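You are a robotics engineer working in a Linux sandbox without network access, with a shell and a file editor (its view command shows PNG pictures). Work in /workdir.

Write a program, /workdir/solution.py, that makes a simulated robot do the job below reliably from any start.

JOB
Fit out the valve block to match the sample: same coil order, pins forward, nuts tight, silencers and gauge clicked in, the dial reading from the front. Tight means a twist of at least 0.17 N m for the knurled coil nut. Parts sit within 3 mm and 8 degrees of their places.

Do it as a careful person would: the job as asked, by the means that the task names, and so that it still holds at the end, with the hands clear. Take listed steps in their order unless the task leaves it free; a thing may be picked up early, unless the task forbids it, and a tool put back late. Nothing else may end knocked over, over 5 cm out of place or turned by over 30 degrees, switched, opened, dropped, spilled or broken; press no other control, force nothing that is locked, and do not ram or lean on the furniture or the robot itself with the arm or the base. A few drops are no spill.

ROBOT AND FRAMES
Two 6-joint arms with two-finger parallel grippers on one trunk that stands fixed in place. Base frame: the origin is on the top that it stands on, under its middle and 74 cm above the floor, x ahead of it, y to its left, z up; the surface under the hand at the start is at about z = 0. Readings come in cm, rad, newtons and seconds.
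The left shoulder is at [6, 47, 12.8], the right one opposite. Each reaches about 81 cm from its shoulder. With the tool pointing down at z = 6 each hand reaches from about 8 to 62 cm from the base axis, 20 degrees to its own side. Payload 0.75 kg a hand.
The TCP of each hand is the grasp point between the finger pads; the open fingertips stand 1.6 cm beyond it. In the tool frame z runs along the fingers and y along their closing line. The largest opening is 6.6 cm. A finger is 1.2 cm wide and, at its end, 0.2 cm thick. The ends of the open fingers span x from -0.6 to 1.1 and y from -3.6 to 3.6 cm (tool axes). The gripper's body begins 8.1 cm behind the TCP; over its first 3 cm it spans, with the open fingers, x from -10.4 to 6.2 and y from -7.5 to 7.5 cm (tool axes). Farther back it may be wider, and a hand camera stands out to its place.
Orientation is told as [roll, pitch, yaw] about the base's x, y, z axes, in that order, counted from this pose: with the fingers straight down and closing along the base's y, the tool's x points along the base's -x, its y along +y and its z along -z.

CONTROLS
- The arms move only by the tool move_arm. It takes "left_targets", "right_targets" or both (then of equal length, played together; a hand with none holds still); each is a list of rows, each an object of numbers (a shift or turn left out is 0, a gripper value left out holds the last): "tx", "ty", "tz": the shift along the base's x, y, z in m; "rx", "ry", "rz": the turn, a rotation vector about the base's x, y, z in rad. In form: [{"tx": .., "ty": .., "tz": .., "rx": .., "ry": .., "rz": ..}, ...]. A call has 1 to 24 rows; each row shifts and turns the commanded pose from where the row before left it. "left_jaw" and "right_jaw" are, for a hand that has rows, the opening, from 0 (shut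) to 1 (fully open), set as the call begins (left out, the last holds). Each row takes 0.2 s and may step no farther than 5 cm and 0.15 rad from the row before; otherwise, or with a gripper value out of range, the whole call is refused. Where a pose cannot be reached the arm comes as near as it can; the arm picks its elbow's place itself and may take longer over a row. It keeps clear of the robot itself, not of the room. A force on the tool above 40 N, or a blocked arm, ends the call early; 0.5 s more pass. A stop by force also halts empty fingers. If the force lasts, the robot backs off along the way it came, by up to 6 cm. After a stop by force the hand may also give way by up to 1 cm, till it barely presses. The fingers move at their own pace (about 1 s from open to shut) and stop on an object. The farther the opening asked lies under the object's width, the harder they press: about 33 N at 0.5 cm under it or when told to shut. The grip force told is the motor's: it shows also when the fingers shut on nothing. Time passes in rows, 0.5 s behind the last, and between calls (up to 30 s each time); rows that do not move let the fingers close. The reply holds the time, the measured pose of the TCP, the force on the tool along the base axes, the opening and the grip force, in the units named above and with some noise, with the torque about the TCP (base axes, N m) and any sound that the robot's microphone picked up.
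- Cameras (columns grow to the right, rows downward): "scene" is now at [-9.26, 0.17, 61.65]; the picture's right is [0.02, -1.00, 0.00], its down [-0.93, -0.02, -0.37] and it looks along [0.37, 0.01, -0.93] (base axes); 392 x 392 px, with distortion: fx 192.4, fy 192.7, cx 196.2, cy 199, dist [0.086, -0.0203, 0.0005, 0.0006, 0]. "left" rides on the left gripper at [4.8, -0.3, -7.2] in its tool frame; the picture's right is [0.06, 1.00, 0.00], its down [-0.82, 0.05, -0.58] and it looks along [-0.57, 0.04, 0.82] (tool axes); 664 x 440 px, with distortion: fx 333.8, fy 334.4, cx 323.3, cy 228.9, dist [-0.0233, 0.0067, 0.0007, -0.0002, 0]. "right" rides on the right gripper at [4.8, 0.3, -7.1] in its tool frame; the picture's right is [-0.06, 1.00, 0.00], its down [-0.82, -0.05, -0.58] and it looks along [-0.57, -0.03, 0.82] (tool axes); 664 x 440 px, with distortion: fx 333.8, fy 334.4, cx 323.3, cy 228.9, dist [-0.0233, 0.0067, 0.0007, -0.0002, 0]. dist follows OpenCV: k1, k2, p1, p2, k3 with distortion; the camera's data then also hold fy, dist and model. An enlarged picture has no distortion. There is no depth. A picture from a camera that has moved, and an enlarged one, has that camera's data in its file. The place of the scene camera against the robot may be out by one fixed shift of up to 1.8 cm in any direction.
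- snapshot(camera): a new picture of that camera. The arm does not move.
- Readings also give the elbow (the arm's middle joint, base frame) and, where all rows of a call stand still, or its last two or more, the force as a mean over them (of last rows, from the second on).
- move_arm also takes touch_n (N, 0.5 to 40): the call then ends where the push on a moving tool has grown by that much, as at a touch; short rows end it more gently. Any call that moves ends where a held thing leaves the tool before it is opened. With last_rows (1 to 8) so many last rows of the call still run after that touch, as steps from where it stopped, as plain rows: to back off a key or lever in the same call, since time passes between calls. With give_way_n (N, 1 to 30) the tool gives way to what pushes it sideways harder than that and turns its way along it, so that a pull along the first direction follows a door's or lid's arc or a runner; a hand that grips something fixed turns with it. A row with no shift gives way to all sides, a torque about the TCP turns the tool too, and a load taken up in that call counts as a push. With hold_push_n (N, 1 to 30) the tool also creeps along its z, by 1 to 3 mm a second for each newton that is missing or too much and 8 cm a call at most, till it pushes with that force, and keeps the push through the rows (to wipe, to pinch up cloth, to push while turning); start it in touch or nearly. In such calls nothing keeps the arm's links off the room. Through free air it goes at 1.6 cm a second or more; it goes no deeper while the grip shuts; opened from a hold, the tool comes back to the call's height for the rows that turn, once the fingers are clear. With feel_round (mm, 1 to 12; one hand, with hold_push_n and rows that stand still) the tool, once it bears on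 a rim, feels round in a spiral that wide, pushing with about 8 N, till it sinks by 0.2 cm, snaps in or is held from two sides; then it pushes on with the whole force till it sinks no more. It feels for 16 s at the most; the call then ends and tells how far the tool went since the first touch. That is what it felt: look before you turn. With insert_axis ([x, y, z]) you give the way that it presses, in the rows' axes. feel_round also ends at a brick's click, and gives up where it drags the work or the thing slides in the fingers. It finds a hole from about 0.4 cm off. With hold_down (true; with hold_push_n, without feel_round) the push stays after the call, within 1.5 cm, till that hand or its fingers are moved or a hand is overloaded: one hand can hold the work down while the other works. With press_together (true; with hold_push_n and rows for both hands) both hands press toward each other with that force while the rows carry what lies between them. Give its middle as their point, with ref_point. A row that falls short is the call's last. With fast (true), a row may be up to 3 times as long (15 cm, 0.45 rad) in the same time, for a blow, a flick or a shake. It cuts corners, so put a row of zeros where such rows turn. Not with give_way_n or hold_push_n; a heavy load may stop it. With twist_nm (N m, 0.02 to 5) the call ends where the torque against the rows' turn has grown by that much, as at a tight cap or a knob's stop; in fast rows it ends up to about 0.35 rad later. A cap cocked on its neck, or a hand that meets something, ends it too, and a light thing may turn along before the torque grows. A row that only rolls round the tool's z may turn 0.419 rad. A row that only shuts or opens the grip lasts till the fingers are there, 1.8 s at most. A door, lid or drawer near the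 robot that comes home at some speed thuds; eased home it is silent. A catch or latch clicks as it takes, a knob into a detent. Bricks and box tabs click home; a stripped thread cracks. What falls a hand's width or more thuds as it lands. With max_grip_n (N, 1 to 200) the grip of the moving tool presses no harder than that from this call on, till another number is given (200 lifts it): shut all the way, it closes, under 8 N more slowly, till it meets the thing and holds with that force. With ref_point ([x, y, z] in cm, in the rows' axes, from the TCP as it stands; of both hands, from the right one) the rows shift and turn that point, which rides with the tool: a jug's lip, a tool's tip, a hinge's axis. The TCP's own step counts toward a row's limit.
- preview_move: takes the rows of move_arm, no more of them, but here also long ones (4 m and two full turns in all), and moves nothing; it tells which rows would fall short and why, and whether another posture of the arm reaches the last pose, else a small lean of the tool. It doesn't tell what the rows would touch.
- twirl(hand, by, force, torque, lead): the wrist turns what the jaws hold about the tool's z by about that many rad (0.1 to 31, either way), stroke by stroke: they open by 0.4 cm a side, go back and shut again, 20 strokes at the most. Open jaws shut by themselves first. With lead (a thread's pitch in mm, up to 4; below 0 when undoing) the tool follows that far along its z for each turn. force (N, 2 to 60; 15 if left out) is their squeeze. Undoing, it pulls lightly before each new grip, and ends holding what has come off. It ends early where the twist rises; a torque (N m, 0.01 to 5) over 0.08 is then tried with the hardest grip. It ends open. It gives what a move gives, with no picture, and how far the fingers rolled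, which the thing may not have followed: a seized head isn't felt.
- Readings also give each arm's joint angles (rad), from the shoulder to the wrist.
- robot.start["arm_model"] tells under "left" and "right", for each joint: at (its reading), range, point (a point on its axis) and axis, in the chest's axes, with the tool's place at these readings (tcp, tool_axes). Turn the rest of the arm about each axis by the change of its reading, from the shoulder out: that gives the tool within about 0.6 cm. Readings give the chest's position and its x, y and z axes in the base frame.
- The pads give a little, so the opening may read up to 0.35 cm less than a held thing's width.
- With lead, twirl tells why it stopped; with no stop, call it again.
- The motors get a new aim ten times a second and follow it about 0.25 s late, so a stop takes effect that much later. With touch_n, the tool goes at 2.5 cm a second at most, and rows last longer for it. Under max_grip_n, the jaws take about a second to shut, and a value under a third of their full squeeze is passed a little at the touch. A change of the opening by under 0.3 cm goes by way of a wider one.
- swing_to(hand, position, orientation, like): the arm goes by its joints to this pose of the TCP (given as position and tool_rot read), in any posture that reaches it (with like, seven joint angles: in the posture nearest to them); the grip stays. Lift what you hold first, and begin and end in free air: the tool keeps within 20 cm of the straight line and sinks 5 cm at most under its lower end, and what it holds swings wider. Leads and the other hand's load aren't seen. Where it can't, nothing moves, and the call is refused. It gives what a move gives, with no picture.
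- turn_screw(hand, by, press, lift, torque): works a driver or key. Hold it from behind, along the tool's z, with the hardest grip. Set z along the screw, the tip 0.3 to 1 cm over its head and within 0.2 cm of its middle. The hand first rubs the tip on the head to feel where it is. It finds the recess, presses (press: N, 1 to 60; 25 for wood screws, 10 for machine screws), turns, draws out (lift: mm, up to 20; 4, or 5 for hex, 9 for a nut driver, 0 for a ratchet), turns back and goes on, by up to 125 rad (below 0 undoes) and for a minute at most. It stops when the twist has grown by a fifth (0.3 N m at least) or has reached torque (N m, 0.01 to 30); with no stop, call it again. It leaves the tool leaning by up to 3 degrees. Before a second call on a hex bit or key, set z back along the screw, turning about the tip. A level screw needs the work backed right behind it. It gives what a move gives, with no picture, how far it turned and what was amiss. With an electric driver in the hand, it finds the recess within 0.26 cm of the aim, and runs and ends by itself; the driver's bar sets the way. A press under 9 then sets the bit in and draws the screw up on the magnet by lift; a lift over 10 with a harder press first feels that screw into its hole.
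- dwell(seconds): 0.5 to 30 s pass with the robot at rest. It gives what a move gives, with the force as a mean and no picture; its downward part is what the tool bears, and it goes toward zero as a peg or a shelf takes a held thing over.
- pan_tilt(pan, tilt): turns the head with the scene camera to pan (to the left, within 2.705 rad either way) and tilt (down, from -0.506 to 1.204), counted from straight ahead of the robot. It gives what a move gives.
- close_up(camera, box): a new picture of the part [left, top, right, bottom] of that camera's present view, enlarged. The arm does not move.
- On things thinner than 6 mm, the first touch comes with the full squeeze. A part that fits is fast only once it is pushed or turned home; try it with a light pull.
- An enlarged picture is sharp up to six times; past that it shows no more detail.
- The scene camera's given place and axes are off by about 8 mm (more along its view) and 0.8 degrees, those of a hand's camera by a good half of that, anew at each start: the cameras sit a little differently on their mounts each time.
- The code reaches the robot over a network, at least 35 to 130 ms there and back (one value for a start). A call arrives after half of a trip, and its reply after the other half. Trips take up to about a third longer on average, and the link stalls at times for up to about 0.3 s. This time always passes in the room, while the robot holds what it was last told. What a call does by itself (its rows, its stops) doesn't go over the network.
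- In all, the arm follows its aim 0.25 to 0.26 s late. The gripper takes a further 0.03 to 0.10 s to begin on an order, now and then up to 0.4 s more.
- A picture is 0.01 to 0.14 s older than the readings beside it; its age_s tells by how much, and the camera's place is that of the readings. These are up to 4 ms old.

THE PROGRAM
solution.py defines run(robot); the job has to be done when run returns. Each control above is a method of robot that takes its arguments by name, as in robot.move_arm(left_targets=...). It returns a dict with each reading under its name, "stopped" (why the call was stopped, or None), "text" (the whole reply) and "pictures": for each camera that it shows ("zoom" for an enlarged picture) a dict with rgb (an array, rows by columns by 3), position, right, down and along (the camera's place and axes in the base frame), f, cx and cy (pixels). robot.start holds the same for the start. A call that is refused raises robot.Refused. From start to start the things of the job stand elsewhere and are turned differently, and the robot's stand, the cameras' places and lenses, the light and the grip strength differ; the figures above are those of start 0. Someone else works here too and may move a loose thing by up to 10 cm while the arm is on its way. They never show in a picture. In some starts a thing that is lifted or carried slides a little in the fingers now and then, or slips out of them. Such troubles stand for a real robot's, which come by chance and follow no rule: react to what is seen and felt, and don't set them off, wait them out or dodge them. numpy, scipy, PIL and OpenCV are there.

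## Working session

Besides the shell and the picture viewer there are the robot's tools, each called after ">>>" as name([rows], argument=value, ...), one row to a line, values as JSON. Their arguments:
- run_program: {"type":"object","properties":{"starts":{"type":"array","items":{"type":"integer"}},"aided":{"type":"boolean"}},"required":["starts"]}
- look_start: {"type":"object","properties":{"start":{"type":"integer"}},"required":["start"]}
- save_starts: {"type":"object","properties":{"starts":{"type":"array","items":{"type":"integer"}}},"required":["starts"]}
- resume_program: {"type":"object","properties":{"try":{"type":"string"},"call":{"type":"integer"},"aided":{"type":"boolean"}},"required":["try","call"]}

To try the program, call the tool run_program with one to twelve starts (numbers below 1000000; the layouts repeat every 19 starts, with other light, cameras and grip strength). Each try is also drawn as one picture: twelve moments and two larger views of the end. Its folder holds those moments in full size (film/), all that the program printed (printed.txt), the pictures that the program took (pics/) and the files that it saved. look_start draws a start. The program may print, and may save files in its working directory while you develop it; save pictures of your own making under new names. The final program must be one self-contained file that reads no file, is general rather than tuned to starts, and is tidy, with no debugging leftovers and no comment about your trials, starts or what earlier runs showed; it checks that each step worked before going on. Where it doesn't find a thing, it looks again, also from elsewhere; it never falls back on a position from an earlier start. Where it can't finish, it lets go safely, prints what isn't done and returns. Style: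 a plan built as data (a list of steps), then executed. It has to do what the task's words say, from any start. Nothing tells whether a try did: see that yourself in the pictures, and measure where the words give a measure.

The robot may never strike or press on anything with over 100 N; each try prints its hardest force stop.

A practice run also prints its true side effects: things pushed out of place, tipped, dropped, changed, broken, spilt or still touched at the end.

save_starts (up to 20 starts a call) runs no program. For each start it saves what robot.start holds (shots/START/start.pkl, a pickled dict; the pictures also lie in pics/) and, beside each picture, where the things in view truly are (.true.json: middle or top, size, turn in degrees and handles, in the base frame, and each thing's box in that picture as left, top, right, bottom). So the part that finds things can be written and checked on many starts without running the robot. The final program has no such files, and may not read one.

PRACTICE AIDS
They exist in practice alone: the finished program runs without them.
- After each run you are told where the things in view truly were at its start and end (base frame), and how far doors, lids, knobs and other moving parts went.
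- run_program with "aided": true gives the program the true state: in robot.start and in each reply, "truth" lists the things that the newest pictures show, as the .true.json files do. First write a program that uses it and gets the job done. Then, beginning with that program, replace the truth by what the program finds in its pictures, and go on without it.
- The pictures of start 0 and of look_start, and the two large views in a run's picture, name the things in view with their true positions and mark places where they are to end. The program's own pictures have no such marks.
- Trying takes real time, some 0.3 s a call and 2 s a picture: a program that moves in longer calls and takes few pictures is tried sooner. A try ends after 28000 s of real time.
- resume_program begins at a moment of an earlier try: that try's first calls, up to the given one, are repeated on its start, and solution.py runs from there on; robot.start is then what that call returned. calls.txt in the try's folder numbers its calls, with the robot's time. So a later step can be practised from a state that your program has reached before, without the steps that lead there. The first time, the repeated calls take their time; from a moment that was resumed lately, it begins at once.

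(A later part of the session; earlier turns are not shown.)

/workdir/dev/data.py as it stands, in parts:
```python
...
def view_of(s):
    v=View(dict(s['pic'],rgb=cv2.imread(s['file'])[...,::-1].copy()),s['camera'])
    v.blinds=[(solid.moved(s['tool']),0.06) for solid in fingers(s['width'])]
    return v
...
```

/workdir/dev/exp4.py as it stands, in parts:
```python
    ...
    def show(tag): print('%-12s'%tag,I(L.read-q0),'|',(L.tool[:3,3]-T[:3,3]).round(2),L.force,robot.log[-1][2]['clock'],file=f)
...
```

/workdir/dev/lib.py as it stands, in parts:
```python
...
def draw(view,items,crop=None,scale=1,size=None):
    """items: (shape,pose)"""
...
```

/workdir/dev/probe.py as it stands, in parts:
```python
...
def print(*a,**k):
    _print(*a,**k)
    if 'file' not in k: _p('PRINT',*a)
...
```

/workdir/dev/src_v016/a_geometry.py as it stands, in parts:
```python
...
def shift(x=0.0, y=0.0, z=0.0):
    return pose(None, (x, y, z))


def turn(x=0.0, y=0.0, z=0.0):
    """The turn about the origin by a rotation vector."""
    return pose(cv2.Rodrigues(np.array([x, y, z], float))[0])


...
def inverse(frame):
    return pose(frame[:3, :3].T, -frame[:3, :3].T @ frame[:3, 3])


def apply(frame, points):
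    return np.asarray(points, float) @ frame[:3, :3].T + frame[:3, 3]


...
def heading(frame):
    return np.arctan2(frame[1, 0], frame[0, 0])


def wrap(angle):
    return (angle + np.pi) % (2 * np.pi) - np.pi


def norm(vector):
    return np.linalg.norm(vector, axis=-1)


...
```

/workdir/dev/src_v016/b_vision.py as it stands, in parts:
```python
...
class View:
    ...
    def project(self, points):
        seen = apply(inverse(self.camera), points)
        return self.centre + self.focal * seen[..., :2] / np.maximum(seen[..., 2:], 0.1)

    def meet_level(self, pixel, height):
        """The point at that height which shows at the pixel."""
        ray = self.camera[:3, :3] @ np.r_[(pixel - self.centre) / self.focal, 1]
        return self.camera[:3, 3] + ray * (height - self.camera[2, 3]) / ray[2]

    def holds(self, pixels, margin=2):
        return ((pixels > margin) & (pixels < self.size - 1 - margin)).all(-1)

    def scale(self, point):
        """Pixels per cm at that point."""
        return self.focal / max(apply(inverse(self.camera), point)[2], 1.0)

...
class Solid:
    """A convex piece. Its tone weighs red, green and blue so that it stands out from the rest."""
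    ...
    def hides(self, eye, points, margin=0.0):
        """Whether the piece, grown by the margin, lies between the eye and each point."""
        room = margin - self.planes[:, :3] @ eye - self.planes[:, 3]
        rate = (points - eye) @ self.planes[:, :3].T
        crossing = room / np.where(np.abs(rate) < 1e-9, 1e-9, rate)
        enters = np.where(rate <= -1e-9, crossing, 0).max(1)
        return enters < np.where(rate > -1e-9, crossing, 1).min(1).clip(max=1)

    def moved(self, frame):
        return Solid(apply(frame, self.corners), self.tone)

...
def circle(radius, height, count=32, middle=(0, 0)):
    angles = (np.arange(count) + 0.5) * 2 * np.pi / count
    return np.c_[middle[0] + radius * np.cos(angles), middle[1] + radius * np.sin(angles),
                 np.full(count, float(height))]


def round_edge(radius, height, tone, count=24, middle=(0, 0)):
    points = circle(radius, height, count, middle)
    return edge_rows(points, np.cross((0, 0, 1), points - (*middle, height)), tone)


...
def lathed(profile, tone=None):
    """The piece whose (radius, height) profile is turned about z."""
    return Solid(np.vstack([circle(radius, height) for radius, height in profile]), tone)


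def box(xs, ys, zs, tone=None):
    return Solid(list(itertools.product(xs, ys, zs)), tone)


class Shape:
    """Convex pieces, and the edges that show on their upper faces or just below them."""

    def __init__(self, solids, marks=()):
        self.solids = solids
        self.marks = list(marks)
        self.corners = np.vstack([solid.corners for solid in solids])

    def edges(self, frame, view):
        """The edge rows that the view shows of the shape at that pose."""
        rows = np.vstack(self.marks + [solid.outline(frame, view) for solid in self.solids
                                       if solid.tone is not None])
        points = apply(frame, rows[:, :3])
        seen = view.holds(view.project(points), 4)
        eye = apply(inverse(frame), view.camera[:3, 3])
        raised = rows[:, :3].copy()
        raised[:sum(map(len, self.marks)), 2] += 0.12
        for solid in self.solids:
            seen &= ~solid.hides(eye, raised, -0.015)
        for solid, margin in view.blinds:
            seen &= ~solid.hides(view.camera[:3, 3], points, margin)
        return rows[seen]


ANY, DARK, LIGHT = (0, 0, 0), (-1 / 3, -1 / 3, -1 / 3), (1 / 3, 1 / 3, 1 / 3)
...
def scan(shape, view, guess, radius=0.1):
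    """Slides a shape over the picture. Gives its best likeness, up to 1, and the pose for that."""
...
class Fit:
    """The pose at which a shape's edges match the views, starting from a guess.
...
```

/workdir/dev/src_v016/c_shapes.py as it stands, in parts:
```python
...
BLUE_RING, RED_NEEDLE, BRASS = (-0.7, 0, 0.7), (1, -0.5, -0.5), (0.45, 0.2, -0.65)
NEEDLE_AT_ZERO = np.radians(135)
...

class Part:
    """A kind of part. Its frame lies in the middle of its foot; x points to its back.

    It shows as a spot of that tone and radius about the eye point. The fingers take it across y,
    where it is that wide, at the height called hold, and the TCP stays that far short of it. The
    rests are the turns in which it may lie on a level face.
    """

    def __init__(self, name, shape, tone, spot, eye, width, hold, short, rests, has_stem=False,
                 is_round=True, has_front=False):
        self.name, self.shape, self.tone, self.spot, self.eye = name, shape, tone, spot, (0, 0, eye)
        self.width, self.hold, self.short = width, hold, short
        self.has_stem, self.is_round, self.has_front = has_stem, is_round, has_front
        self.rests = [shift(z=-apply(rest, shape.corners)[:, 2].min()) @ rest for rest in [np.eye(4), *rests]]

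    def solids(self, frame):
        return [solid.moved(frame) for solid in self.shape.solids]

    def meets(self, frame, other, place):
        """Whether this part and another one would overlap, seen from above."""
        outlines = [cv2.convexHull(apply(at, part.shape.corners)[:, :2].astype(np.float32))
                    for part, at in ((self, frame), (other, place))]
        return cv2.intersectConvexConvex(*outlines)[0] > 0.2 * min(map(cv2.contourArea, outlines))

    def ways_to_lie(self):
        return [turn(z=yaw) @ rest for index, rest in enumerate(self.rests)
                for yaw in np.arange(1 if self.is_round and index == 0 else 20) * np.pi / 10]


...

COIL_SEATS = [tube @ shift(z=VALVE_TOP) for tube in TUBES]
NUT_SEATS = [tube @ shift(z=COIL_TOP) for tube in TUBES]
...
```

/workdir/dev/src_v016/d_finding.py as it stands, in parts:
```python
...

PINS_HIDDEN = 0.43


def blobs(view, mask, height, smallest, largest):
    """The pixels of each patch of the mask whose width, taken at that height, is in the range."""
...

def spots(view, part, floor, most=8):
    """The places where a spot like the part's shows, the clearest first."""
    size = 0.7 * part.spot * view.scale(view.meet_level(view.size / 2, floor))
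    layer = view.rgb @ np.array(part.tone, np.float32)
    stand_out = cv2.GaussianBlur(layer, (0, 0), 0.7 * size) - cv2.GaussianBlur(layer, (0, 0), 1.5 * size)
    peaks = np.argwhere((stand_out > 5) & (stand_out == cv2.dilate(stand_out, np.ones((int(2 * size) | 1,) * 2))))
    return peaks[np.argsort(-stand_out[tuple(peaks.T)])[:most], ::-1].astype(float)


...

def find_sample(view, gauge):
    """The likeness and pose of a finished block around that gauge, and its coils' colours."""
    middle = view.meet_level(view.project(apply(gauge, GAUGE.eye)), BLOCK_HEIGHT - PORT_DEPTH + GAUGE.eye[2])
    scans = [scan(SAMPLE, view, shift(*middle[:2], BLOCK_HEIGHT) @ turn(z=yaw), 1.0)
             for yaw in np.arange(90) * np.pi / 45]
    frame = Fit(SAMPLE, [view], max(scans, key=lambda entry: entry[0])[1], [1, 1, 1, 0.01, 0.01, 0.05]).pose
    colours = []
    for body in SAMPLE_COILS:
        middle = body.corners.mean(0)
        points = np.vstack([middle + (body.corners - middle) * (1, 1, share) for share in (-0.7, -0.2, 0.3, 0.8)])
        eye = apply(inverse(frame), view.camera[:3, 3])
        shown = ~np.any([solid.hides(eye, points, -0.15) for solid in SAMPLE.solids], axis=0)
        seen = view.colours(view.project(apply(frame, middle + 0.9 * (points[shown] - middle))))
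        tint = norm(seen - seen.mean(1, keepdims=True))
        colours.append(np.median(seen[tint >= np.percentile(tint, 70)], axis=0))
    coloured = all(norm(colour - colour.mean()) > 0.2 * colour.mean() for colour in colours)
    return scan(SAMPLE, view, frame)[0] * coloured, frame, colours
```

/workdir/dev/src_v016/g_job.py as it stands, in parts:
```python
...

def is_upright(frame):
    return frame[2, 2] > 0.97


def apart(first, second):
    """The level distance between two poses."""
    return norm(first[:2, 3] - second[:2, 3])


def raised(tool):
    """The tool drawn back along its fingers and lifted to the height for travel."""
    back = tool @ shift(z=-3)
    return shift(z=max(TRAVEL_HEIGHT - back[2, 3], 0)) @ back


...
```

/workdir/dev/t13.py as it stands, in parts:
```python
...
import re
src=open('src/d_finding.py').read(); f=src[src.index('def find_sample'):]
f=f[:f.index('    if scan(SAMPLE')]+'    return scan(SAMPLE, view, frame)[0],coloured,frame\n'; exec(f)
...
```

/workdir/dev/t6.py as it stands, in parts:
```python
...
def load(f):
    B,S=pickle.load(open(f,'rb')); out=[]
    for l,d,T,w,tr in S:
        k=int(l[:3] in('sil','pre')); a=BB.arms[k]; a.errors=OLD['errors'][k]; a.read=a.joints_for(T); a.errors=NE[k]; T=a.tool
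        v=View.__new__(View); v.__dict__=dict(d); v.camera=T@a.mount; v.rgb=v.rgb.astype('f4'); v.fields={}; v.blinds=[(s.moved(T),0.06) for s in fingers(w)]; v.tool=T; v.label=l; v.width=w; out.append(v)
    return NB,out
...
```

View /workdir/start0/pics/000_scene.png

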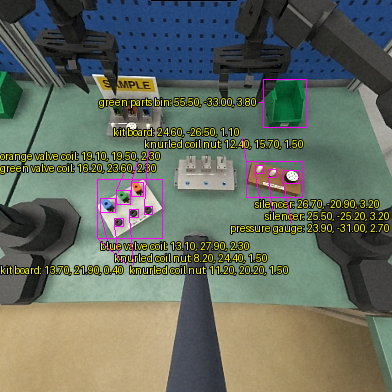

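```bash
cd /workdir && grep -h "next_move" runs/016_start*/trace.txt | sed 's/.*next_move (\([a-z]*\), \[\([^]]*\)\]) -> (\([a-z]*\), \[\([^]]*\)\].*/\1 \3 \4/' | awk '{l=sqrt($6*$6+$7*$7); printf "%s %s lean~%d\n",$1,$2,l}' | sort | uniq -c | sort -k2,2 -k1,1nr | head -40; echo; grep -n -B12 -A6 "out of reach" runs/018_start13/trace.txt | cut -c1-220 | head -60; echo; grep -A14 "perform.*silencer in" runs/016_start1/trace.txt | cut -c1-200 | tail -8;  grep "push\|snap" runs/016_start1/trace.txt | tail -16 | cut -c1-200
```

```text
      1 1081 next_move lean~0
      1 1561 next_move lean~0
      1 2041 next_move lean~0
      1 2521 next_move lean~0
      1 601 next_move lean~0
     35 coil left lean~0
      6 coil right lean~0
      1 coil left lean~22
     11 gauge right lean~0
      1 gauge left lean~0
     32 nut left lean~0
      6 nut right lean~0
      1 nut left lean~15
     12 silencer right lean~0
      4 silencer left lean~15
      4 silencer right lean~15
      2 silencer left lean~0
      2 silencer right lean~55
      1 silencer right lean~14

45-186   sight (left, nut) -> [19.5 23.6 0.79 -0.2 -0.46 0.53]
46-191    TEXT move_arm ['heard: thud']
47-191 PRINT DROP left nut on [23.48  2.67 16.32] heard: thud
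48-194   inspect (nut, [21.1 18.51 0.5 0. 0. 0. ]) -> (, [21.02 18.62 0.98 -0.45 -0.85 4.05])
49-194   survey nut(21,19) nut(23,14) coi(20,-7) coi(5,-6) gau(13,-29) coi(26,4) sil(8,-19) sil(28,-20)
50-195   next_move (nut, [21.02 18.62 0.98 -0.45 -0.85 4.05]) -> (left, [ -0. 0. 1.9 -0. -0. -67.5], [16.63 -5. 2.4 0. 0. 0.04])
51-199   sight (left, nut) -> [21.06 18.61 0.78 -0.26 -0.94 4.05]
52-201   sight (left, nut) -> [21.05 18.58 0.74 -1.26 -0.48 4.04]
53-203   sight (left, nut) -> [21.05 18.62 0.78 -0.25 -0.07 4.04]
54-211     load like 0.50 swung 0.52 held [-0.04 -0.01 -2.01 0.3 0.14 66.76] change [-0.03 -0.01 -0.01 0.31 -0.07 0.12]
55-211     aim [-0. -0.01 0.01 -0. 0.08 0.04]
56-213       push to z 4.32 off [ 0. -0.54 2.52] F [-2.5 6.1 29.1] w 2.23
57:214    TEXT move_arm ["left hand out of reach, approached as far as the arm can: row 1 (row 1: the arm can't take that pose from this posture; short by 0.0 cm and 0.07 rad)"]
58-217   sight TROUBLE the nut is not as it should be
59-217 PRINT T the nut is not as it should be
60-217 recover () cpu 81
61-229   survey coi(20,-7) nut(23,14) coi(5,-6) gau(13,-29) coi(26,4) sil(8,-19) sil(28,-20) nut(6,2)
62-232   inspect (nut, [22.59 13.62 0.5 0. 0. 0. ]) -> (, [22.54 13.69 1.02 -0.31 -1.01 2.8 ])
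63-232   survey nut(23,14) coi(20,-7) coi(5,-6) gau(13,-29) coi(26,4) sil(8,-19) sil(28,-20) nut(6,2)
64-233   next_move (nut, [22.54 13.69 1.02 -0.31 -1.01 2.8 ]) -> (left, [ -0. 0. 1.9 -0. -0. -67.5], [16.63 -5. 2.4 0. 0. 0.04])
65-237   sight (left, nut) -> [22.58 13.67 0.82 -0.36 -0.08 2.8 ]
66-239   sight (left, nut) -> [22.61 13.6 0.75 -1.41 -0.19 2.8 ]
67-241   sight (left, nut) -> [22.55 13.67 0.81 -0.12 0.04 2.8 ]
68-257     load like 0.27 swung 0.60 held [ -1.2 -0.01 -1.9 -6.58 -10. 67.66] change [ 1.17 -0.01 -0.08 -0.25 -11.39 -0.19]
69-257     aim [-0. 0. 0.03 0.14 -0.09 0.08]
70-259       push to z 3.96 off [-0.44 0.91 0.2 ] F [-1.8 5.1 14.5] w 2.02
71:261 PRINT T a pose is out of reach
72-261 recover () cpu 100
73:263   recover TROUBLE a pose is out of reach
74-263 PRINT calls 263 real 674 cpu 100

514     load like 0.46 swung 0.47 held [ 0.12 -0.01 -3.92 -0.26 -0.23 -67.72] change [ 0.03 -0.01 0.02 0.21 0.12 -0.05]
514     aim [ 0.01 -0.02 0.01 0.01 -0. 0. ]
518       push to z 5.52 off [-0.01 0.03 -0.05] F [0.6 1.3 3.2] w 1.45
519    TEXT move_arm ['heard: snap']
519       push to z 4.82 off [ 0.03 0.02 -0.04] F [-0.2 -0.1 5.6] w 1.45
523     confirm 0.64 [ 0.01 0.03 0.04 0.01 -0.11 1.68]
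523 perform (gauge in) cpu 90
526   inspect (gauge, [ 12.64 -28.95 0.5 0. 0. 0. ]) -> (, [ 13.03 -29.39 0.11 0.01 -0.21 -66.27])
199       push to z 10.48 off [ 0.03 -0.01 0.29] F [-1.3 1.2 10.6] w 2.25
289       push to z 10.39 off [ 0.05 -0. 0.31] F [ 0.9 -1.3 13.2] w 2.25
384       push to z 10.52 off [ 0.09 -0.2 0.74] F [ 4.1 -10.2 5.7] w 2.27
385       push to z 10.22 off [ 0.08 -0.16 0.99] F [ 1. -3. 14.7] w 2.27
392       push to z 10.53 off [ 0.02 -0.01 0.29] F [ 1.4 -3. 9.5] w 2.27
484       push to z 5.69 off [ 0.01 -0.05 0.12] F [-0.3 2. 3.1] w 1.45
485       push to z 4.99 off [-0.06 -0.04 0.29] F [0.9 2.2 2. ] w 1.45
486       push to z 4.74 off [ 0.02 -0.04 0.33] F [-1.7 -9.2 1.3] w 1.45
487    TEXT move_arm ['heard: snap']
487       push to z 4.49 off [ 0.03 -0. 0.47] F [-0.4 1.3 7.3] w 1.45
518       push to z 5.52 off [-0.01 0.03 -0.05] F [0.6 1.3 3.2] w 1.45
519    TEXT move_arm ['heard: snap']
519       push to z 4.82 off [ 0.03 0.02 -0.04] F [-0.2 -0.1 5.6] w 1.45
548       push to z 5.58 off [-0.01 -0.05 0.02] F [-0.5 1.3 3.4] w 3.84
549    TEXT move_arm ['heard: snap']
549       push to z 4.88 off [ 0.03 -0. -0.02] F [0.3 2.6 7.3] w 3.84
```

```bash
cd /workdir && cat dev/replay.py | head -40; python - <<'E'
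import pickle,numpy as np
T=pickle.load(open('dev/tumbled.pkl','rb'))
print(T[0][1]); print({k:type(v) for k,v in T[0][0].items()})
for i,(s,t) in enumerate(T): 
    if i%2==0: print(i,s['run'][4:],s['n'],t['name'],np.round(t['centre'],1),{k:v for k,v in t.items() if k in('tilt_deg','turn_deg','foot_top_z')})
E
```

```text
import pickle,glob,cv2,os
class Diverged(BaseException): pass
class Replay:
    class Refused(Exception): pass
    def __init__(s,folder):
        d=pickle.load(open(folder+'/log.pkl','rb')); s.folder=folder; s.start=d['start']; s.log=d['log']; s.k=0; s.truth=s.start.get('truth')
        for c,p in s.start['pictures'].items(): p['rgb']=cv2.imread(f'{folder}/pics/000_{c}.png')[...,::-1].copy()
        files=sorted((f for f in glob.glob(folder+'/pics/*.png') if '/000_' not in f),key=lambda f:int(os.path.basename(f).split('_')[0]))
        s.files=dict(zip([i+1 for i,l in enumerate(s.log) if l[2].get('pictures')],files))
    def at(s,n):
        r=dict(s.log[n-1][2])
        if r.get('pictures'): r['pictures']={c:dict(p,rgb=cv2.imread(s.files[n])[...,::-1].copy()) for c,p in r['pictures'].items()}
        return r
    def __getattr__(s,name):
        def call(**k):
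            if s.k>=len(s.log) or s.log[s.k][0]!=name: raise Diverged(s.k,name)
            s.k+=1; r=s.at(s.k); s.truth=r.get('truth') or s.truth
            return r
        return call
{'name': 'green valve coil', 'centre': [36.3, 25.8, 1.1], 'size': [2.2, 4.2, 3.0], 'yaw': -47.0, 'tilt': 90, 'foot_top_z': [0.0, 2.2]}
{'run': <class 'str'>, 'n': <class 'int'>, 'file': <class 'str'>, 'pic': <class 'dict'>, 'tool': <class 'numpy.ndarray'>, 'camera': <class 'numpy.ndarray'>, 'width': <class 'float'>, 'truth': <class 'list'>, 'side': <class 'str'>, 'block': <class 'numpy.ndarray'>, 'tones': <class 'list'>}
0 start0 312 green valve coil [36.3 25.8  1.1] {'foot_top_z': [0.0, 2.2]}
2 start0 318 orange valve coil [7.5 9.  1.1] {'foot_top_z': [0.0, 2.2]}
4 start0 328 blue valve coil [23.6 -2.2  3.9] {'foot_top_z': [2.4, 5.4]}
6 start0 336 knurled coil nut [11.8  9.9  0.7] {'foot_top_z': [0.0, 1.4]}
8 start0 342 knurled coil nut [46.1 36.   0.7] {'foot_top_z': [0.0, 1.4]}
10 start0 349 knurled coil nut [24.6 -2.2  6.1] {'foot_top_z': [5.4, 6.8]}
12 start0 355 silencer [15.9 -4.2  0.8] {'foot_top_z': [-0.1, 1.7]}
14 start0 361 silencer [ 41.1 -25.2   0.8] {'foot_top_z': [-0.1, 1.8]}
16 start0 367 pressure gauge [ 24.7 -15.7   2. ] {'foot_top_z': [-1.0, 4.9]}
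18 start4 308 green valve coil [20.2 19.8  2.9] {'foot_top_z': [0.8, 5.0]}
20 start4 314 orange valve coil [21.1 11.8  2.3] {'foot_top_z': [0.0, 4.6]}
22 start4 320 blue valve coil [29.8  8.   3.9] {'foot_top_z': [2.4, 5.4]}
24 start4 326 knurled coil nut [19.7 25.1  2. ] {'foot_top_z': [0.4, 3.6]}
26 start4 332 knurled coil nut [16.  19.2  1.5] {'foot_top_z': [0.8, 2.2]}
28 start4 339 knurled coil nut [29.3 -2.   3.1] {'foot_top_z': [2.4, 3.8]}
30 start4 347 silencer [27.8  0.3  3.7] {'foot_top_z': [2.0, 5.4]}
32 start4 354 silencer [ 32.9 -16.5   4.7] {'foot_top_z': [2.2, 7.1]}
34 start4 360 pressure gauge [  9.3 -19.4   2. ] {'foot_top_z': [-0.7, 4.7]}
36 start15 346 green valve coil [38.3 16.3  1.5] {'foot_top_z': [0.0, 3.0]}
38 start15 352 orange valve coil [13.1  6.1  1.5] {'foot_top_z': [0.0, 3.0]}
40 start15 360 blue valve coil [ 7.1 16.6  1.1] {'foot_top_z': [0.0, 2.2]}
42 start15 367 knurled coil nut [22.6  3.8  0.7] {'foot_top_z': [0.0, 1.4]}
44 start15 374 knurled coil nut [37.2 -2.7  1.2] {'foot_top_z': [-0.3, 2.6]}
46 start15 382 knurled coil nut [21.2  8.7  1.2] {'foot_top_z': [-0.3, 2.7]}
48 start15 389 silencer [22.1 -5.4  2.5] {'foot_top_z': [0.0, 4.9]}
50 start15 395 silencer [ 28.5 -16.5   0.8] {'foot_top_z': [-0.2, 1.8]}
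52 start15 401 pressure gauge [ 27.6 -26.8   2. ] {'foot_top_z': [0.0, 4.0]}
54 start17 311 green valve coil [18.2 13.   2.3] {'foot_top_z': [0.8, 3.8]}
56 start17 317 orange valve coil [18.2  6.6  2.3] {'foot_top_z': [0.8, 3.8]}
58 start17 324 blue valve coil [24.  -1.1  3.9] {'foot_top_z': [2.4, 5.4]}
60 start17 331 knurled coil nut [21.9  0.6  3.1] {'foot_top_z': [2.4, 3.8]}
62 start17 337 knurled coil nut [13.  14.5  1.5] {'foot_top_z': [0.8, 2.2]}
64 start17 343 knurled coil nut [14.9  3.3  0.7] {'foot_top_z': [0.0, 1.4]}
66 start17 350 silencer [18.6 -9.3  2.5] {'foot_top_z': [0.0, 4.9]}
68 start17 356 silencer [ 34.1 -15.8   4.7] {'foot_top_z': [2.2, 7.1]}
70 start17 362 pressure gauge [ 31.  -15.2   2.3] {'foot_top_z': [-0.2, 4.8]}
72 start18 317 green valve coil [21.2 25.9  2.3] {'foot_top_z': [0.8, 3.8]}
74 start18 323 orange valve coil [14.9 12.   1.1] {'foot_top_z': [0.0, 2.2]}
76 start18 330 blue valve coil [  6.7 -21.2   1.1] {'foot_top_z': [0.0, 2.2]}
78 start18 337 knurled coil nut [18.6 10.9  0.7] {'foot_top_z': [0.0, 1.4]}
80 start18 344 knurled coil nut [-8.1 15.   0.7] {'foot_top_z': [0.0, 1.4]}
82 start18 353 silencer [ 25.1 -10.4   2.5] {'foot_top_z': [0.0, 4.9]}
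84 start18 359 silencer [ 32.  -27.4   1.7] {'foot_top_z': [-0.4, 3.9]}
86 start18 366 pressure gauge [ 12.4 -18.3   2. ] {'foot_top_z': [-0.1, 4.1]}
```

```bash
cd /workdir && python - <<'E'
import re
p='src/b_vision.py'; s=open(p).read()
s=s.replace('''    """Convex pieces, and the edges that show on their upper faces or just below them."""''','''    """Convex pieces, and the edges that show on their level faces or just within them."""''')
s=s.replace('''        raised = rows[:, :3].copy()
        raised[:sum(map(len, self.marks)), 2] += 0.12
        for solid in self.solids:
            seen &= ~solid.hides(eye, raised, -0.015)
''','''        lifted, marked = rows[:, :3].copy(), slice(sum(map(len, self.marks)))
        lifted[marked, 2] += 0.12 * np.sign(eye[2] - lifted[marked, 2])
        for solid in self.solids:
            seen &= ~solid.hides(eye, lifted, -0.015)
''')
open(p,'w').write(s)

p='src/c_shapes.py'; s=open(p).read()
a=s.index('class Part:'); b=s.index('COIL_SEATS =')
s=s[:a]+'''# The fingers close on the middle point, along that line of the part or else across its axis, where
# it has that width. The TCP stays that far short of the middle.
Grip = namedtuple("Grip", "middle line width short")


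class Part:
    """A kind of part. Its frame lies in the middle of its foot; x points to its back.

    It shows as a spot of that tone and radius about the eye point. The lies are the turns in which
    it may rest: upright, halfway over and any others. So many of them are usual.
    """

    def __init__(self, name, shape, tone, spot, eye, grips, lies, usual=1, has_stem=False, is_round=True,
                 has_front=False):
        self.name, self.shape, self.tone, self.spot, self.eye = name, shape, tone, spot, (0, 0, eye)
        self.grips, self.middle, self.lies, self.usual = grips, grips[0].middle, [np.eye(4), *lies], usual
        self.has_stem, self.is_round, self.has_front = has_stem, is_round, has_front

    def solids(self, frame):
        return [solid.moved(frame) for solid in self.shape.solids]

    def lowest(self, frame):
        return apply(frame, self.shape.corners)[:, 2].min()

    def resting(self, lie):
        """The pose in which the part rests, so turned, on the origin."""
        return shift(*-apply(lie, self.middle)[:2], -self.lowest(lie)) @ lie

    def ways_to_rest(self, tumbled):
        return [turn(z=yaw) @ self.resting(lie) for lie in self.lies[:None if tumbled else self.usual]
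                for yaw in np.arange(1 if self.is_round and abs(lie[2, 2]) > 0.99 else 20) * np.pi / 10]

    def overlap(self, frame, other, place):
        """The share in which this part and another one overlap, seen from above."""
        outlines = [cv2.convexHull(apply(at, part.shape.corners)[:, :2].astype(np.float32))
                    for part, at in ((self, frame), (other, place))]
        return cv2.intersectConvexConvex(*outlines)[0] / min(map(cv2.contourArea, outlines))


COIL_BODY = Solid(np.vstack([ring + np.sign(ring) * (1.17, 0.77, 0)
                             for ring in (circle(0.33, 0, 16), circle(0.33, 3, 16))]))
COIL_SOCKET = box((-1.78, -1.5), (-0.88, 0.88), (0.55, 2.55), DARK)
COIL_PINS = Shape([COIL_BODY, COIL_SOCKET, box((-2.68, -1.78), (-0.3, 0.3), (0.94, 1.02), BRASS)]
                  + [box((-2.68, -1.78), (y - 0.04, y + 0.04), (1.4, 2.04), BRASS) for y in (-0.52, 0.52)])
COIL_TURNS = [flip @ turn(z=yaw) for flip in (np.eye(4), shift(z=3) @ turn(x=np.pi)) for yaw in (0, np.pi)]
COIL_GRIPS = [Grip((0, 0, 1.8), (0, 1, 0), 2.2, 0.45), Grip((0, 0, 1.5), (0, 0, 1), 3.0, 0.8),
              Grip((-0.14, 0, 2.3), (1, 0, 0), 3.28, 1.6)]
ON_END, UPSIDE_DOWN = turn(y=np.pi / 2), turn(y=np.pi)


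def coil(colour):
    tone = (colour - colour.mean()) / norm(colour - colour.mean())
    shape = Shape([Solid(COIL_BODY.corners, tone), COIL_SOCKET, box((-2.7, -1.8), (-0.65, 0.65), (0.9, 2.04))],
                  [round_edge(0.42, 2.89, DARK, 16)])
    return Part("coil", shape, tone, 1.5, 2.9, COIL_GRIPS, [ON_END, turn(x=np.pi / 2)], is_round=False, has_front=True)


NUT = Part(
    "nut",
    Shape([lathed([(0.8, 0), (0.8, 0.4)], ANY), lathed([(1.15, 0.4), (1.15, 1.33), (1.14, 1.4)], ANY)],
          [round_edge(0.43, height, ANY, 16) for height in (0, 1.4)]
          + [round_edge(1.14, height, ANY, 24) for height in (0.4, 1.4)]),
    DARK, 1.2, 0.8, [Grip((0, 0, 0.85), None, 2.35, 1.05)], [ON_END, UPSIDE_DOWN])
SILENCER = Part(
    "silencer",
    Shape([lathed([(0.28, 0), (0.38, 0.1), (0.38, 1.5)], DARK), lathed([(0.8, 1.5), (0.8, 2.03)], DARK),
           lathed([(0.78, 2.03), (0.78, 4.57), (0.6, 4.9)], ANY)], [round_edge(0.6, 4.9, ANY, 10)]),
    LIGHT, 0.9, 3.8, [Grip((0, 0, 3.5), None, 1.56, 0.3), Grip((0, 0, 2.7), None, 1.56, 0.9)],
    [ON_END, UPSIDE_DOWN], usual=2, has_stem=True)
GAUGE = Part(
    "gauge",
    Shape([lathed([(0.3, 0), (0.38, 0.1), (0.38, 1.5)], ANY), lathed([(0.6, 1.5), (0.6, 2.4)], DARK),
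           lathed([(2.0, 2.4), (2.0, 4.0)], DARK)], [round_edge(1.835, 3.93, LIGHT, 64)]),
    LIGHT, 1.8, 3.9, [Grip((0, 0, 3.2), None, 4.0, 0.5)], [ON_END, UPSIDE_DOWN, turn(y=0.955)],
    has_stem=True, has_front=True)

'''+s[b:]
open(p,'w').write(s)

p='src/a_geometry.py'; s=open(p).read()
s=s.replace('''def wrap(angle):''','''def is_upright(frame):
    return frame[2, 2] > 0.97


def apart(first, second):
    """The level distance between two poses."""
    return norm(first[:2, 3] - second[:2, 3])


def wrap(angle):''')
open(p,'w').write(s)

p='src/d_finding.py'; s=open(p).read()
a=s.index('def spots('); b=s.index('def find_sample(')
s=s[:a]+'''def spots(view, tone, radius, floor, most=8):
    """The places where a spot of that tone and radius shows, the clearest first."""
    size = 0.7 * radius * view.scale(view.meet_level(view.size / 2, floor))
    layer = view.rgb @ np.array(tone, np.float32)
    stand_out = cv2.GaussianBlur(layer, (0, 0), 0.7 * size) - cv2.GaussianBlur(layer, (0, 0), 1.5 * size)
    peaks = np.argwhere((stand_out > 5) & (stand_out == cv2.dilate(stand_out, np.ones((int(2 * size) | 1,) * 2))))
    return peaks[np.argsort(-stand_out[tuple(peaks.T)])[:most], ::-1].astype(float)


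def has_colour(view, part, frame):
    """Whether the view shows all of a part at that pose, and the part's colour there."""
    if not view.holds(view.project(apply(frame, part.shape.corners))).all():
        return False
    if not part.is_round:
        inside = 0.8 * COIL_BODY.corners + (0, 0, 0.3)
        colours = view.colours(view.project(apply(frame, inside)))
        tints = colours - colours.mean(1, keepdims=True)
        return np.mean(tints @ part.tone > np.maximum(0.88 * norm(tints), 0.3 * colours.mean(1))) > 0.5
    colour = np.median(view.colours(view.project(apply(frame, circle(0.55 * part.spot, part.eye[2], 12)))), axis=0)
    level = colour.mean() / np.median(view.rgb[::8, ::8].mean(2))
    shade_fits = level < 0.85 if part.tone is DARK else level > 0.7 or (part is GAUGE and not is_upright(frame))
    return shade_fits and norm(colour - colour.mean()) < 0.3 * colour.mean() + 5


def find_parts(view, part, floor=0.5, tumbled=False):
    """The likeness and pose of each such part that the view seems to show."""
    found = []
    for tone in [part.tone] + [DARK] * (tumbled and part is GAUGE):
        for pixel in spots(view, tone, part.spot, floor):
            best = {}
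            for way in part.ways_to_rest(tumbled):
                eye = apply(way, part.eye if is_upright(way) else part.middle)
                entry = scan(part.shape, view, shift(*view.meet_level(pixel, floor + eye[2]) - eye) @ way, 1.2)
                lie = tuple(way[2].round(1))
                if entry[0] > best.get(lie, [0])[0] and has_colour(view, part, entry[1]):
                    best[lie] = entry
            found += best.values()
    return found


def with_front(views, part, frame, tumbled=False):
    """The pose turned as a coil's pins or the gauge's needle tell."""
    if not part.is_round:
        return max((frame @ way for way in COIL_TURNS[:4 if tumbled else 2]), key=lambda way: 0.02 * way[2, 2]
                   + np.mean([scan(COIL_PINS, view, way, 0.3)[0] or PINS_HIDDEN for view in views]))
    if part is not GAUGE or not is_upright(frame):
        return frame
    rings = np.array([circle(radius, 3.9, 180) for radius in np.linspace(0.6, 1.3, 8)])
    redness = (views[-1].colours(views[-1].project(apply(frame, rings))) @ RED_NEEDLE).mean(0)
    weight = (redness - (redness.max() + np.median(redness)) / 2).clip(0)
    return frame @ turn(z=np.arctan2(*(weight @ rings[0])[1::-1]) - NEEDLE_AT_ZERO)


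def match(views, part, guess, radius=0.3, spread=ON_A_LEVEL, axes=np.eye(4), front=True, tumbled=False):
    """The score, up to 1, and the exact pose of a part that the last view shows near the guess."""
    frame = scan(part.shape, views[-1], guess, radius)[1]
    for used in (views[-1:], views):
        fit = Fit(part.shape, used, frame, spread, axes=axes)
        frame = fit.pose @ turn(z=heading(inverse(fit.pose) @ guess) * part.is_round)
        frame = with_front(used, part, frame, tumbled) if front else frame
    return (fit.support + np.mean([scan(part.shape, view, frame)[0] for view in views])) / 2, frame


def identify(views, part, guess, tumbled):
    """The score and pose of the best match for such a part around the guess, however it rests."""
    found = [entry for floor in FLOORS for entry in find_parts(views[-1], part, floor, tumbled)
             if norm((apply(entry[1], part.middle) - apply(guess, part.middle))[:2]) < 3.5]
    starts = [guess] + [frame for _, frame in sorted(found, key=lambda entry: -entry[0])[:10 if tumbled else 4]]
    fits = [match(views, part, start, 1.0 if start is guess else 0.3, ANYHOW if tumbled else ON_A_LEVEL, tumbled=tumbled)
            for start in starts]
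    return max(fits, key=lambda entry: entry[0] + 0.01 * entry[1][2, 2])


'''+s[b:]
s=s.replace('''PINS_HIDDEN = 0.43
''','''PINS_HIDDEN = 0.43
FLOORS = (0.4, 2.3, 5.4, 8.6)
ON_A_LEVEL, ANYHOW = (1.0, 1.0, 1.0, 0.015, 0.015, 0.2), (1.0, 1.0, 1.0, 0.2, 0.2, 0.2)
''')
open(p,'w').write(s)
E
cat > dev/t23.py <<'E'
# identify dropped parts from two hand views
import sys,pickle,time; sys.path.insert(0,'dev')
from data import *
T=pickle.load(open('dev/tumbled.pkl','rb')); lo,hi=int(sys.argv[1]),int(sys.argv[2]); ims=[]
def kind(s,t,v):
    if 'nut' in t['name']: return NUT
    if 'sil' in t['name']: return SILENCER
    if 'gauge' in t['name']: return GAUGE
    ref={'green':(-.4,.8,-.3),'orange':(.75,-.1,-.65),'blue':(-.7,0,.7),'red':(.8,-.4,-.4),'yellow':(.5,.3,-.8)}[t['name'].split()[0]]
    return coil(max(s['tones'],key=lambda c:c@np.array(ref))*50+100)
for i in range(lo,hi,2):
    (s,t),(s2,t2)=T[i],T[i+1]; vs=[view_of(s),view_of(s2)]; part=kind(s,t,vs[0]); t0=time.time()
    guess=shift(*t['centre'][:2],0.5)
    a=identify(vs[:1],part,guess,False); b=identify(vs,part,guess,True)
    tl=lambda f:np.degrees(np.arccos(np.clip(f[2,2],-1,1)))
    print(i,t['name'][:14],'true tilt',t.get('tilt',0),'foot %.1f'%t['foot_top_z'][0],'| usual %.2f tilt %.0f'%(a[0],tl(a[1])),'| tumbled %.2f tilt %.0f low %.2f up'%(b[0],tl(b[1]),part.lowest(b[1])),b[1][2,:3].round(2),'off',(apply(b[1],part.middle)-t['centre']).round(1),'%.0fs'%(time.time()-t0),flush=True)
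    for v in vs: ims.append(draw(v,[(part.shape,b[1])]+([(COIL_PINS,b[1])] if not part.is_round else []),crop=(apply(b[1],part.middle),3.6),size=200))
cv2.imwrite(f'v/t23_{lo}.png',np.vstack([np.hstack((ims+[np.zeros_like(ims[0])]*8)[k:k+8]) for k in range(0,len(ims),8)]))
E
python dev/t23.py 0 44 > v/a.txt 2>&1 & python dev/t23.py 44 88 > v/b.txt 2>&1; wait; cat v/a.txt v/b.txt
```

```text
0 green valve co true tilt 90 foot 0.0 | usual 0.62 tilt 3 | tumbled 0.82 tilt 90 low 0.03 up [-0.  1.  0.] off [ 0.3 -1.1  0. ] 1s
2 orange valve c true tilt 90 foot 0.0 | usual 0.50 tilt 2 | tumbled 0.79 tilt 90 low -0.08 up [ 0.01 -1.   -0.  ] off [-0.6 -0.2 -0.1] 2s
4 blue valve coi true tilt 0 foot 2.4 | usual 0.33 tilt 1 | tumbled 0.52 tilt 1 low 2.58 up [-0.01 -0.    1.  ] off [ 0.5 -0.1  0.5] 2s
6 knurled coil n true tilt 0 foot 0.0 | usual 0.80 tilt 2 | tumbled 0.80 tilt 2 low 0.05 up [ 0.02 -0.02  1.  ] off [-0.  -0.1  0.2] 3s
8 knurled coil n true tilt 0 foot 0.0 | usual 0.80 tilt 2 | tumbled 0.80 tilt 3 low 0.10 up [ 0.03 -0.04  1.  ] off [ 0.4 -0.6  0.3] 3s
10 knurled coil n true tilt 0 foot 5.4 | usual 0.81 tilt 2 | tumbled 0.79 tilt 4 low 5.38 up [-0.01  0.08  1.  ] off [-0.2 -0.3  0.2] 4s
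12 silencer true tilt 90 foot -0.1 | usual 0.91 tilt 93 | tumbled 0.88 tilt 93 low -0.10 up [-1.    0.   -0.04] off [-0.6  0.8 -0.1] 5s
14 silencer true tilt 90 foot -0.1 | usual 0.86 tilt 93 | tumbled 0.88 tilt 92 low -0.06 up [-1.    0.   -0.04] off [ 0.6 -0.1 -0. ] 3s
16 pressure gauge true tilt 81 foot -1.0 | usual 0.15 tilt 0 | tumbled 0.58 tilt 81 low -0.01 up [-0.99 -0.    0.16] off [-0.4  0.9  0.1] 9s
18 green valve co true tilt 90 foot 0.8 | usual 0.64 tilt 3 | tumbled 0.77 tilt 98 low 0.57 up [-0.99 -0.   -0.13] off [ 0.4 -0.2 -0.7] 2s
20 orange valve c true tilt 153 foot 0.0 | usual 0.66 tilt 3 | tumbled 0.85 tilt 158 low -0.02 up [-0.37 -0.   -0.93] off [ 0.5 -0.2 -0.6] 3s
22 blue valve coi true tilt 0 foot 2.4 | usual 0.90 tilt 0 | tumbled 0.84 tilt 0 low 2.33 up [0.01 0.01 1.  ] off [-0.2  0.4  0.2] 3s
24 knurled coil n true tilt 90 foot 0.4 | usual 0.56 tilt 3 | tumbled 0.74 tilt 90 low 0.62 up [-1.   -0.    0.01] off [ 0.4  0.1 -0.2] 3s
26 knurled coil n true tilt 0 foot 0.8 | usual 0.80 tilt 2 | tumbled 0.78 tilt 2 low 0.69 up [ 0.03 -0.01  1.  ] off [0.3 0.  0.1] 4s
28 knurled coil n true tilt 0 foot 2.4 | usual 0.68 tilt 2 | tumbled 0.70 tilt 3 low 2.34 up [0.02 0.04 1.  ] off [-0.1 -0.2  0.1] 4s
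30 silencer true tilt 108 foot 2.0 | usual 0.65 tilt 91 | tumbled 0.54 tilt 100 low 2.83 up [-0.99 -0.   -0.17] off [-0.8  0.8  0.1] 6s
32 silencer true tilt 0 foot 2.2 | usual 0.71 tilt 0 | tumbled 0.75 tilt 0 low 2.16 up [ 0. -0.  1.] off [-0.3 -0.2  1. ] 4s
34 pressure gauge true tilt 90 foot -0.7 | usual 0.13 tilt 1 | tumbled 0.65 tilt 91 low -0.23 up [-1.   -0.   -0.03] off [ 0.4 -1.1 -0.2] 4s
36 green valve co true tilt 0 foot 0.0 | usual 0.92 tilt 0 | tumbled 0.91 tilt 0 low -0.00 up [ 0.01 -0.    1.  ] off [-0.1  0.6  0.3] 2s
38 orange valve c true tilt 180 foot 0.0 | usual 0.94 tilt 0 | tumbled 0.91 tilt 180 low -0.00 up [ 0.  0. -1.] off [-0.8 -0.2 -0.3] 2s
40 blue valve coi true tilt 90 foot 0.0 | usual 0.51 tilt 0 | tumbled 0.82 tilt 90 low 0.00 up [-0.  1. -0.] off [-0.3  0.6 -0. ] 2s
42 knurled coil n true tilt 180 foot 0.0 | usual 0.75 tilt 2 | tumbled 0.73 tilt 1 low -0.35 up [ 0.01 -0.02  1.  ] off [-0.2 -0.1 -0.2] 3s
44 knurled coil n true tilt 90 foot -0.3 | usual 0.43 tilt 2 | tumbled 0.41 tilt 103 low 1.10 up [-0.97  0.   -0.23] off [-1.7 -0.8  1.1] 3s
46 knurled coil n true tilt 90 foot -0.3 | usual 0.52 tilt 1 | tumbled 0.44 tilt 8 low 0.21 up [ 0.12 -0.06  0.99] off [-0.4  0.2 -0. ] 3s
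48 silencer true tilt 0 foot 0.0 | usual 0.71 tilt 0 | tumbled 0.71 tilt 0 low 0.02 up [-0. -0.  1.] off [-0.2 -0.1  1. ] 4s
50 silencer true tilt 90 foot -0.2 | usual 0.80 tilt 92 | tumbled 0.81 tilt 93 low 0.02 up [-1.    0.   -0.05] off [-1.2  0.2  0. ] 5s
52 pressure gauge true tilt 180 foot 0.0 | usual 0.57 tilt 2 | tumbled 0.67 tilt 180 low -0.02 up [-0.01  0.01 -1.  ] off [-0.  -0.1 -1.2] 9s
54 green valve co true tilt 0 foot 0.8 | usual 0.92 tilt 0 | tumbled 0.91 tilt 0 low 0.83 up [0. 0. 1.] off [ 0.8 -0.2  0.3] 3s
56 orange valve c true tilt 0 foot 0.8 | usual 0.95 tilt 0 | tumbled 0.92 tilt 1 low 0.82 up [0.01 0.01 1.  ] off [0.2 0.4 0.3] 3s
58 blue valve coi true tilt 0 foot 2.4 | usual 0.89 tilt 0 | tumbled 0.90 tilt 1 low 2.36 up [-0.   -0.01  1.  ] off [ 0.6 -0.2  0.3] 4s
60 knurled coil n true tilt 0 foot 2.4 | usual 0.77 tilt 3 | tumbled 0.74 tilt 3 low 2.37 up [ 0.02 -0.04  1.  ] off [ 0.  -0.2  0.2] 4s
62 knurled coil n true tilt 0 foot 0.8 | usual 0.80 tilt 3 | tumbled 0.80 tilt 3 low 0.87 up [ 0.03 -0.04  1.  ] off [ 0.2 -0.1  0.3] 3s
64 knurled coil n true tilt 180 foot 0.0 | usual 0.75 tilt 1 | tumbled 0.74 tilt 1 low -0.34 up [ 0.   -0.02  1.  ] off [ 0.1 -0.1 -0.2] 3s
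66 silencer true tilt 0 foot 0.0 | usual 0.67 tilt 0 | tumbled 0.72 tilt 0 low -0.03 up [-0.  0.  1.] off [ 0.  -0.1  1. ] 5s
68 silencer true tilt 0 foot 2.2 | usual 0.72 tilt 0 | tumbled 0.73 tilt 0 low 2.18 up [ 0. -0.  1.] off [-0.1 -0.3  1. ] 5s
70 pressure gauge true tilt 100 foot -0.2 | usual 0.20 tilt 1 | tumbled 0.58 tilt 101 low -0.07 up [-0.98  0.   -0.2 ] off [-1.3 -0.5 -0.3] 8s
72 green valve co true tilt 0 foot 0.8 | usual 0.93 tilt 0 | tumbled 0.93 tilt 0 low 0.89 up [0. 0. 1.] off [0.7 0.3 0.4] 2s
74 orange valve c true tilt 90 foot 0.0 | usual 0.55 tilt 2 | tumbled 0.92 tilt 91 low -0.02 up [ 0.01 -1.   -0.02] off [-0.5 -0.3  0. ] 4s
76 blue valve coi true tilt 90 foot 0.0 | usual 0.53 tilt 3 | tumbled 0.70 tilt 87 low 0.17 up [0.04 1.   0.05] off [-0.1 -0.3  0.3] 2s
78 knurled coil n true tilt 0 foot 0.0 | usual 0.79 tilt 3 | tumbled 0.82 tilt 3 low -0.03 up [ 0.04 -0.02  1.  ] off [ 0.1 -0.   0.2] 3s
80 knurled coil n true tilt 180 foot 0.0 | usual 0.75 tilt 2 | tumbled 0.74 tilt 2 low -0.34 up [-0.01 -0.03  1.  ] off [ 0.1  0.  -0.2] 1s
82 silencer true tilt 0 foot 0.0 | usual 0.72 tilt 0 | tumbled 0.74 tilt 0 low -0.09 up [ 0. -0.  1.] off [0.1 0.1 0.9] 4s
84 silencer true tilt 119 foot -0.4 | usual 0.51 tilt 90 | tumbled 0.77 tilt 119 low -0.10 up [-0.87  0.   -0.48] off [ 1.  -0.3 -0.6] 4s
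86 pressure gauge true tilt 90 foot -0.1 | usual 0.15 tilt 1 | tumbled 0.26 tilt 177 low 1.62 up [ 0.02 -0.05 -1.  ] off [-0.5 -0.1  0.5] 7s
```

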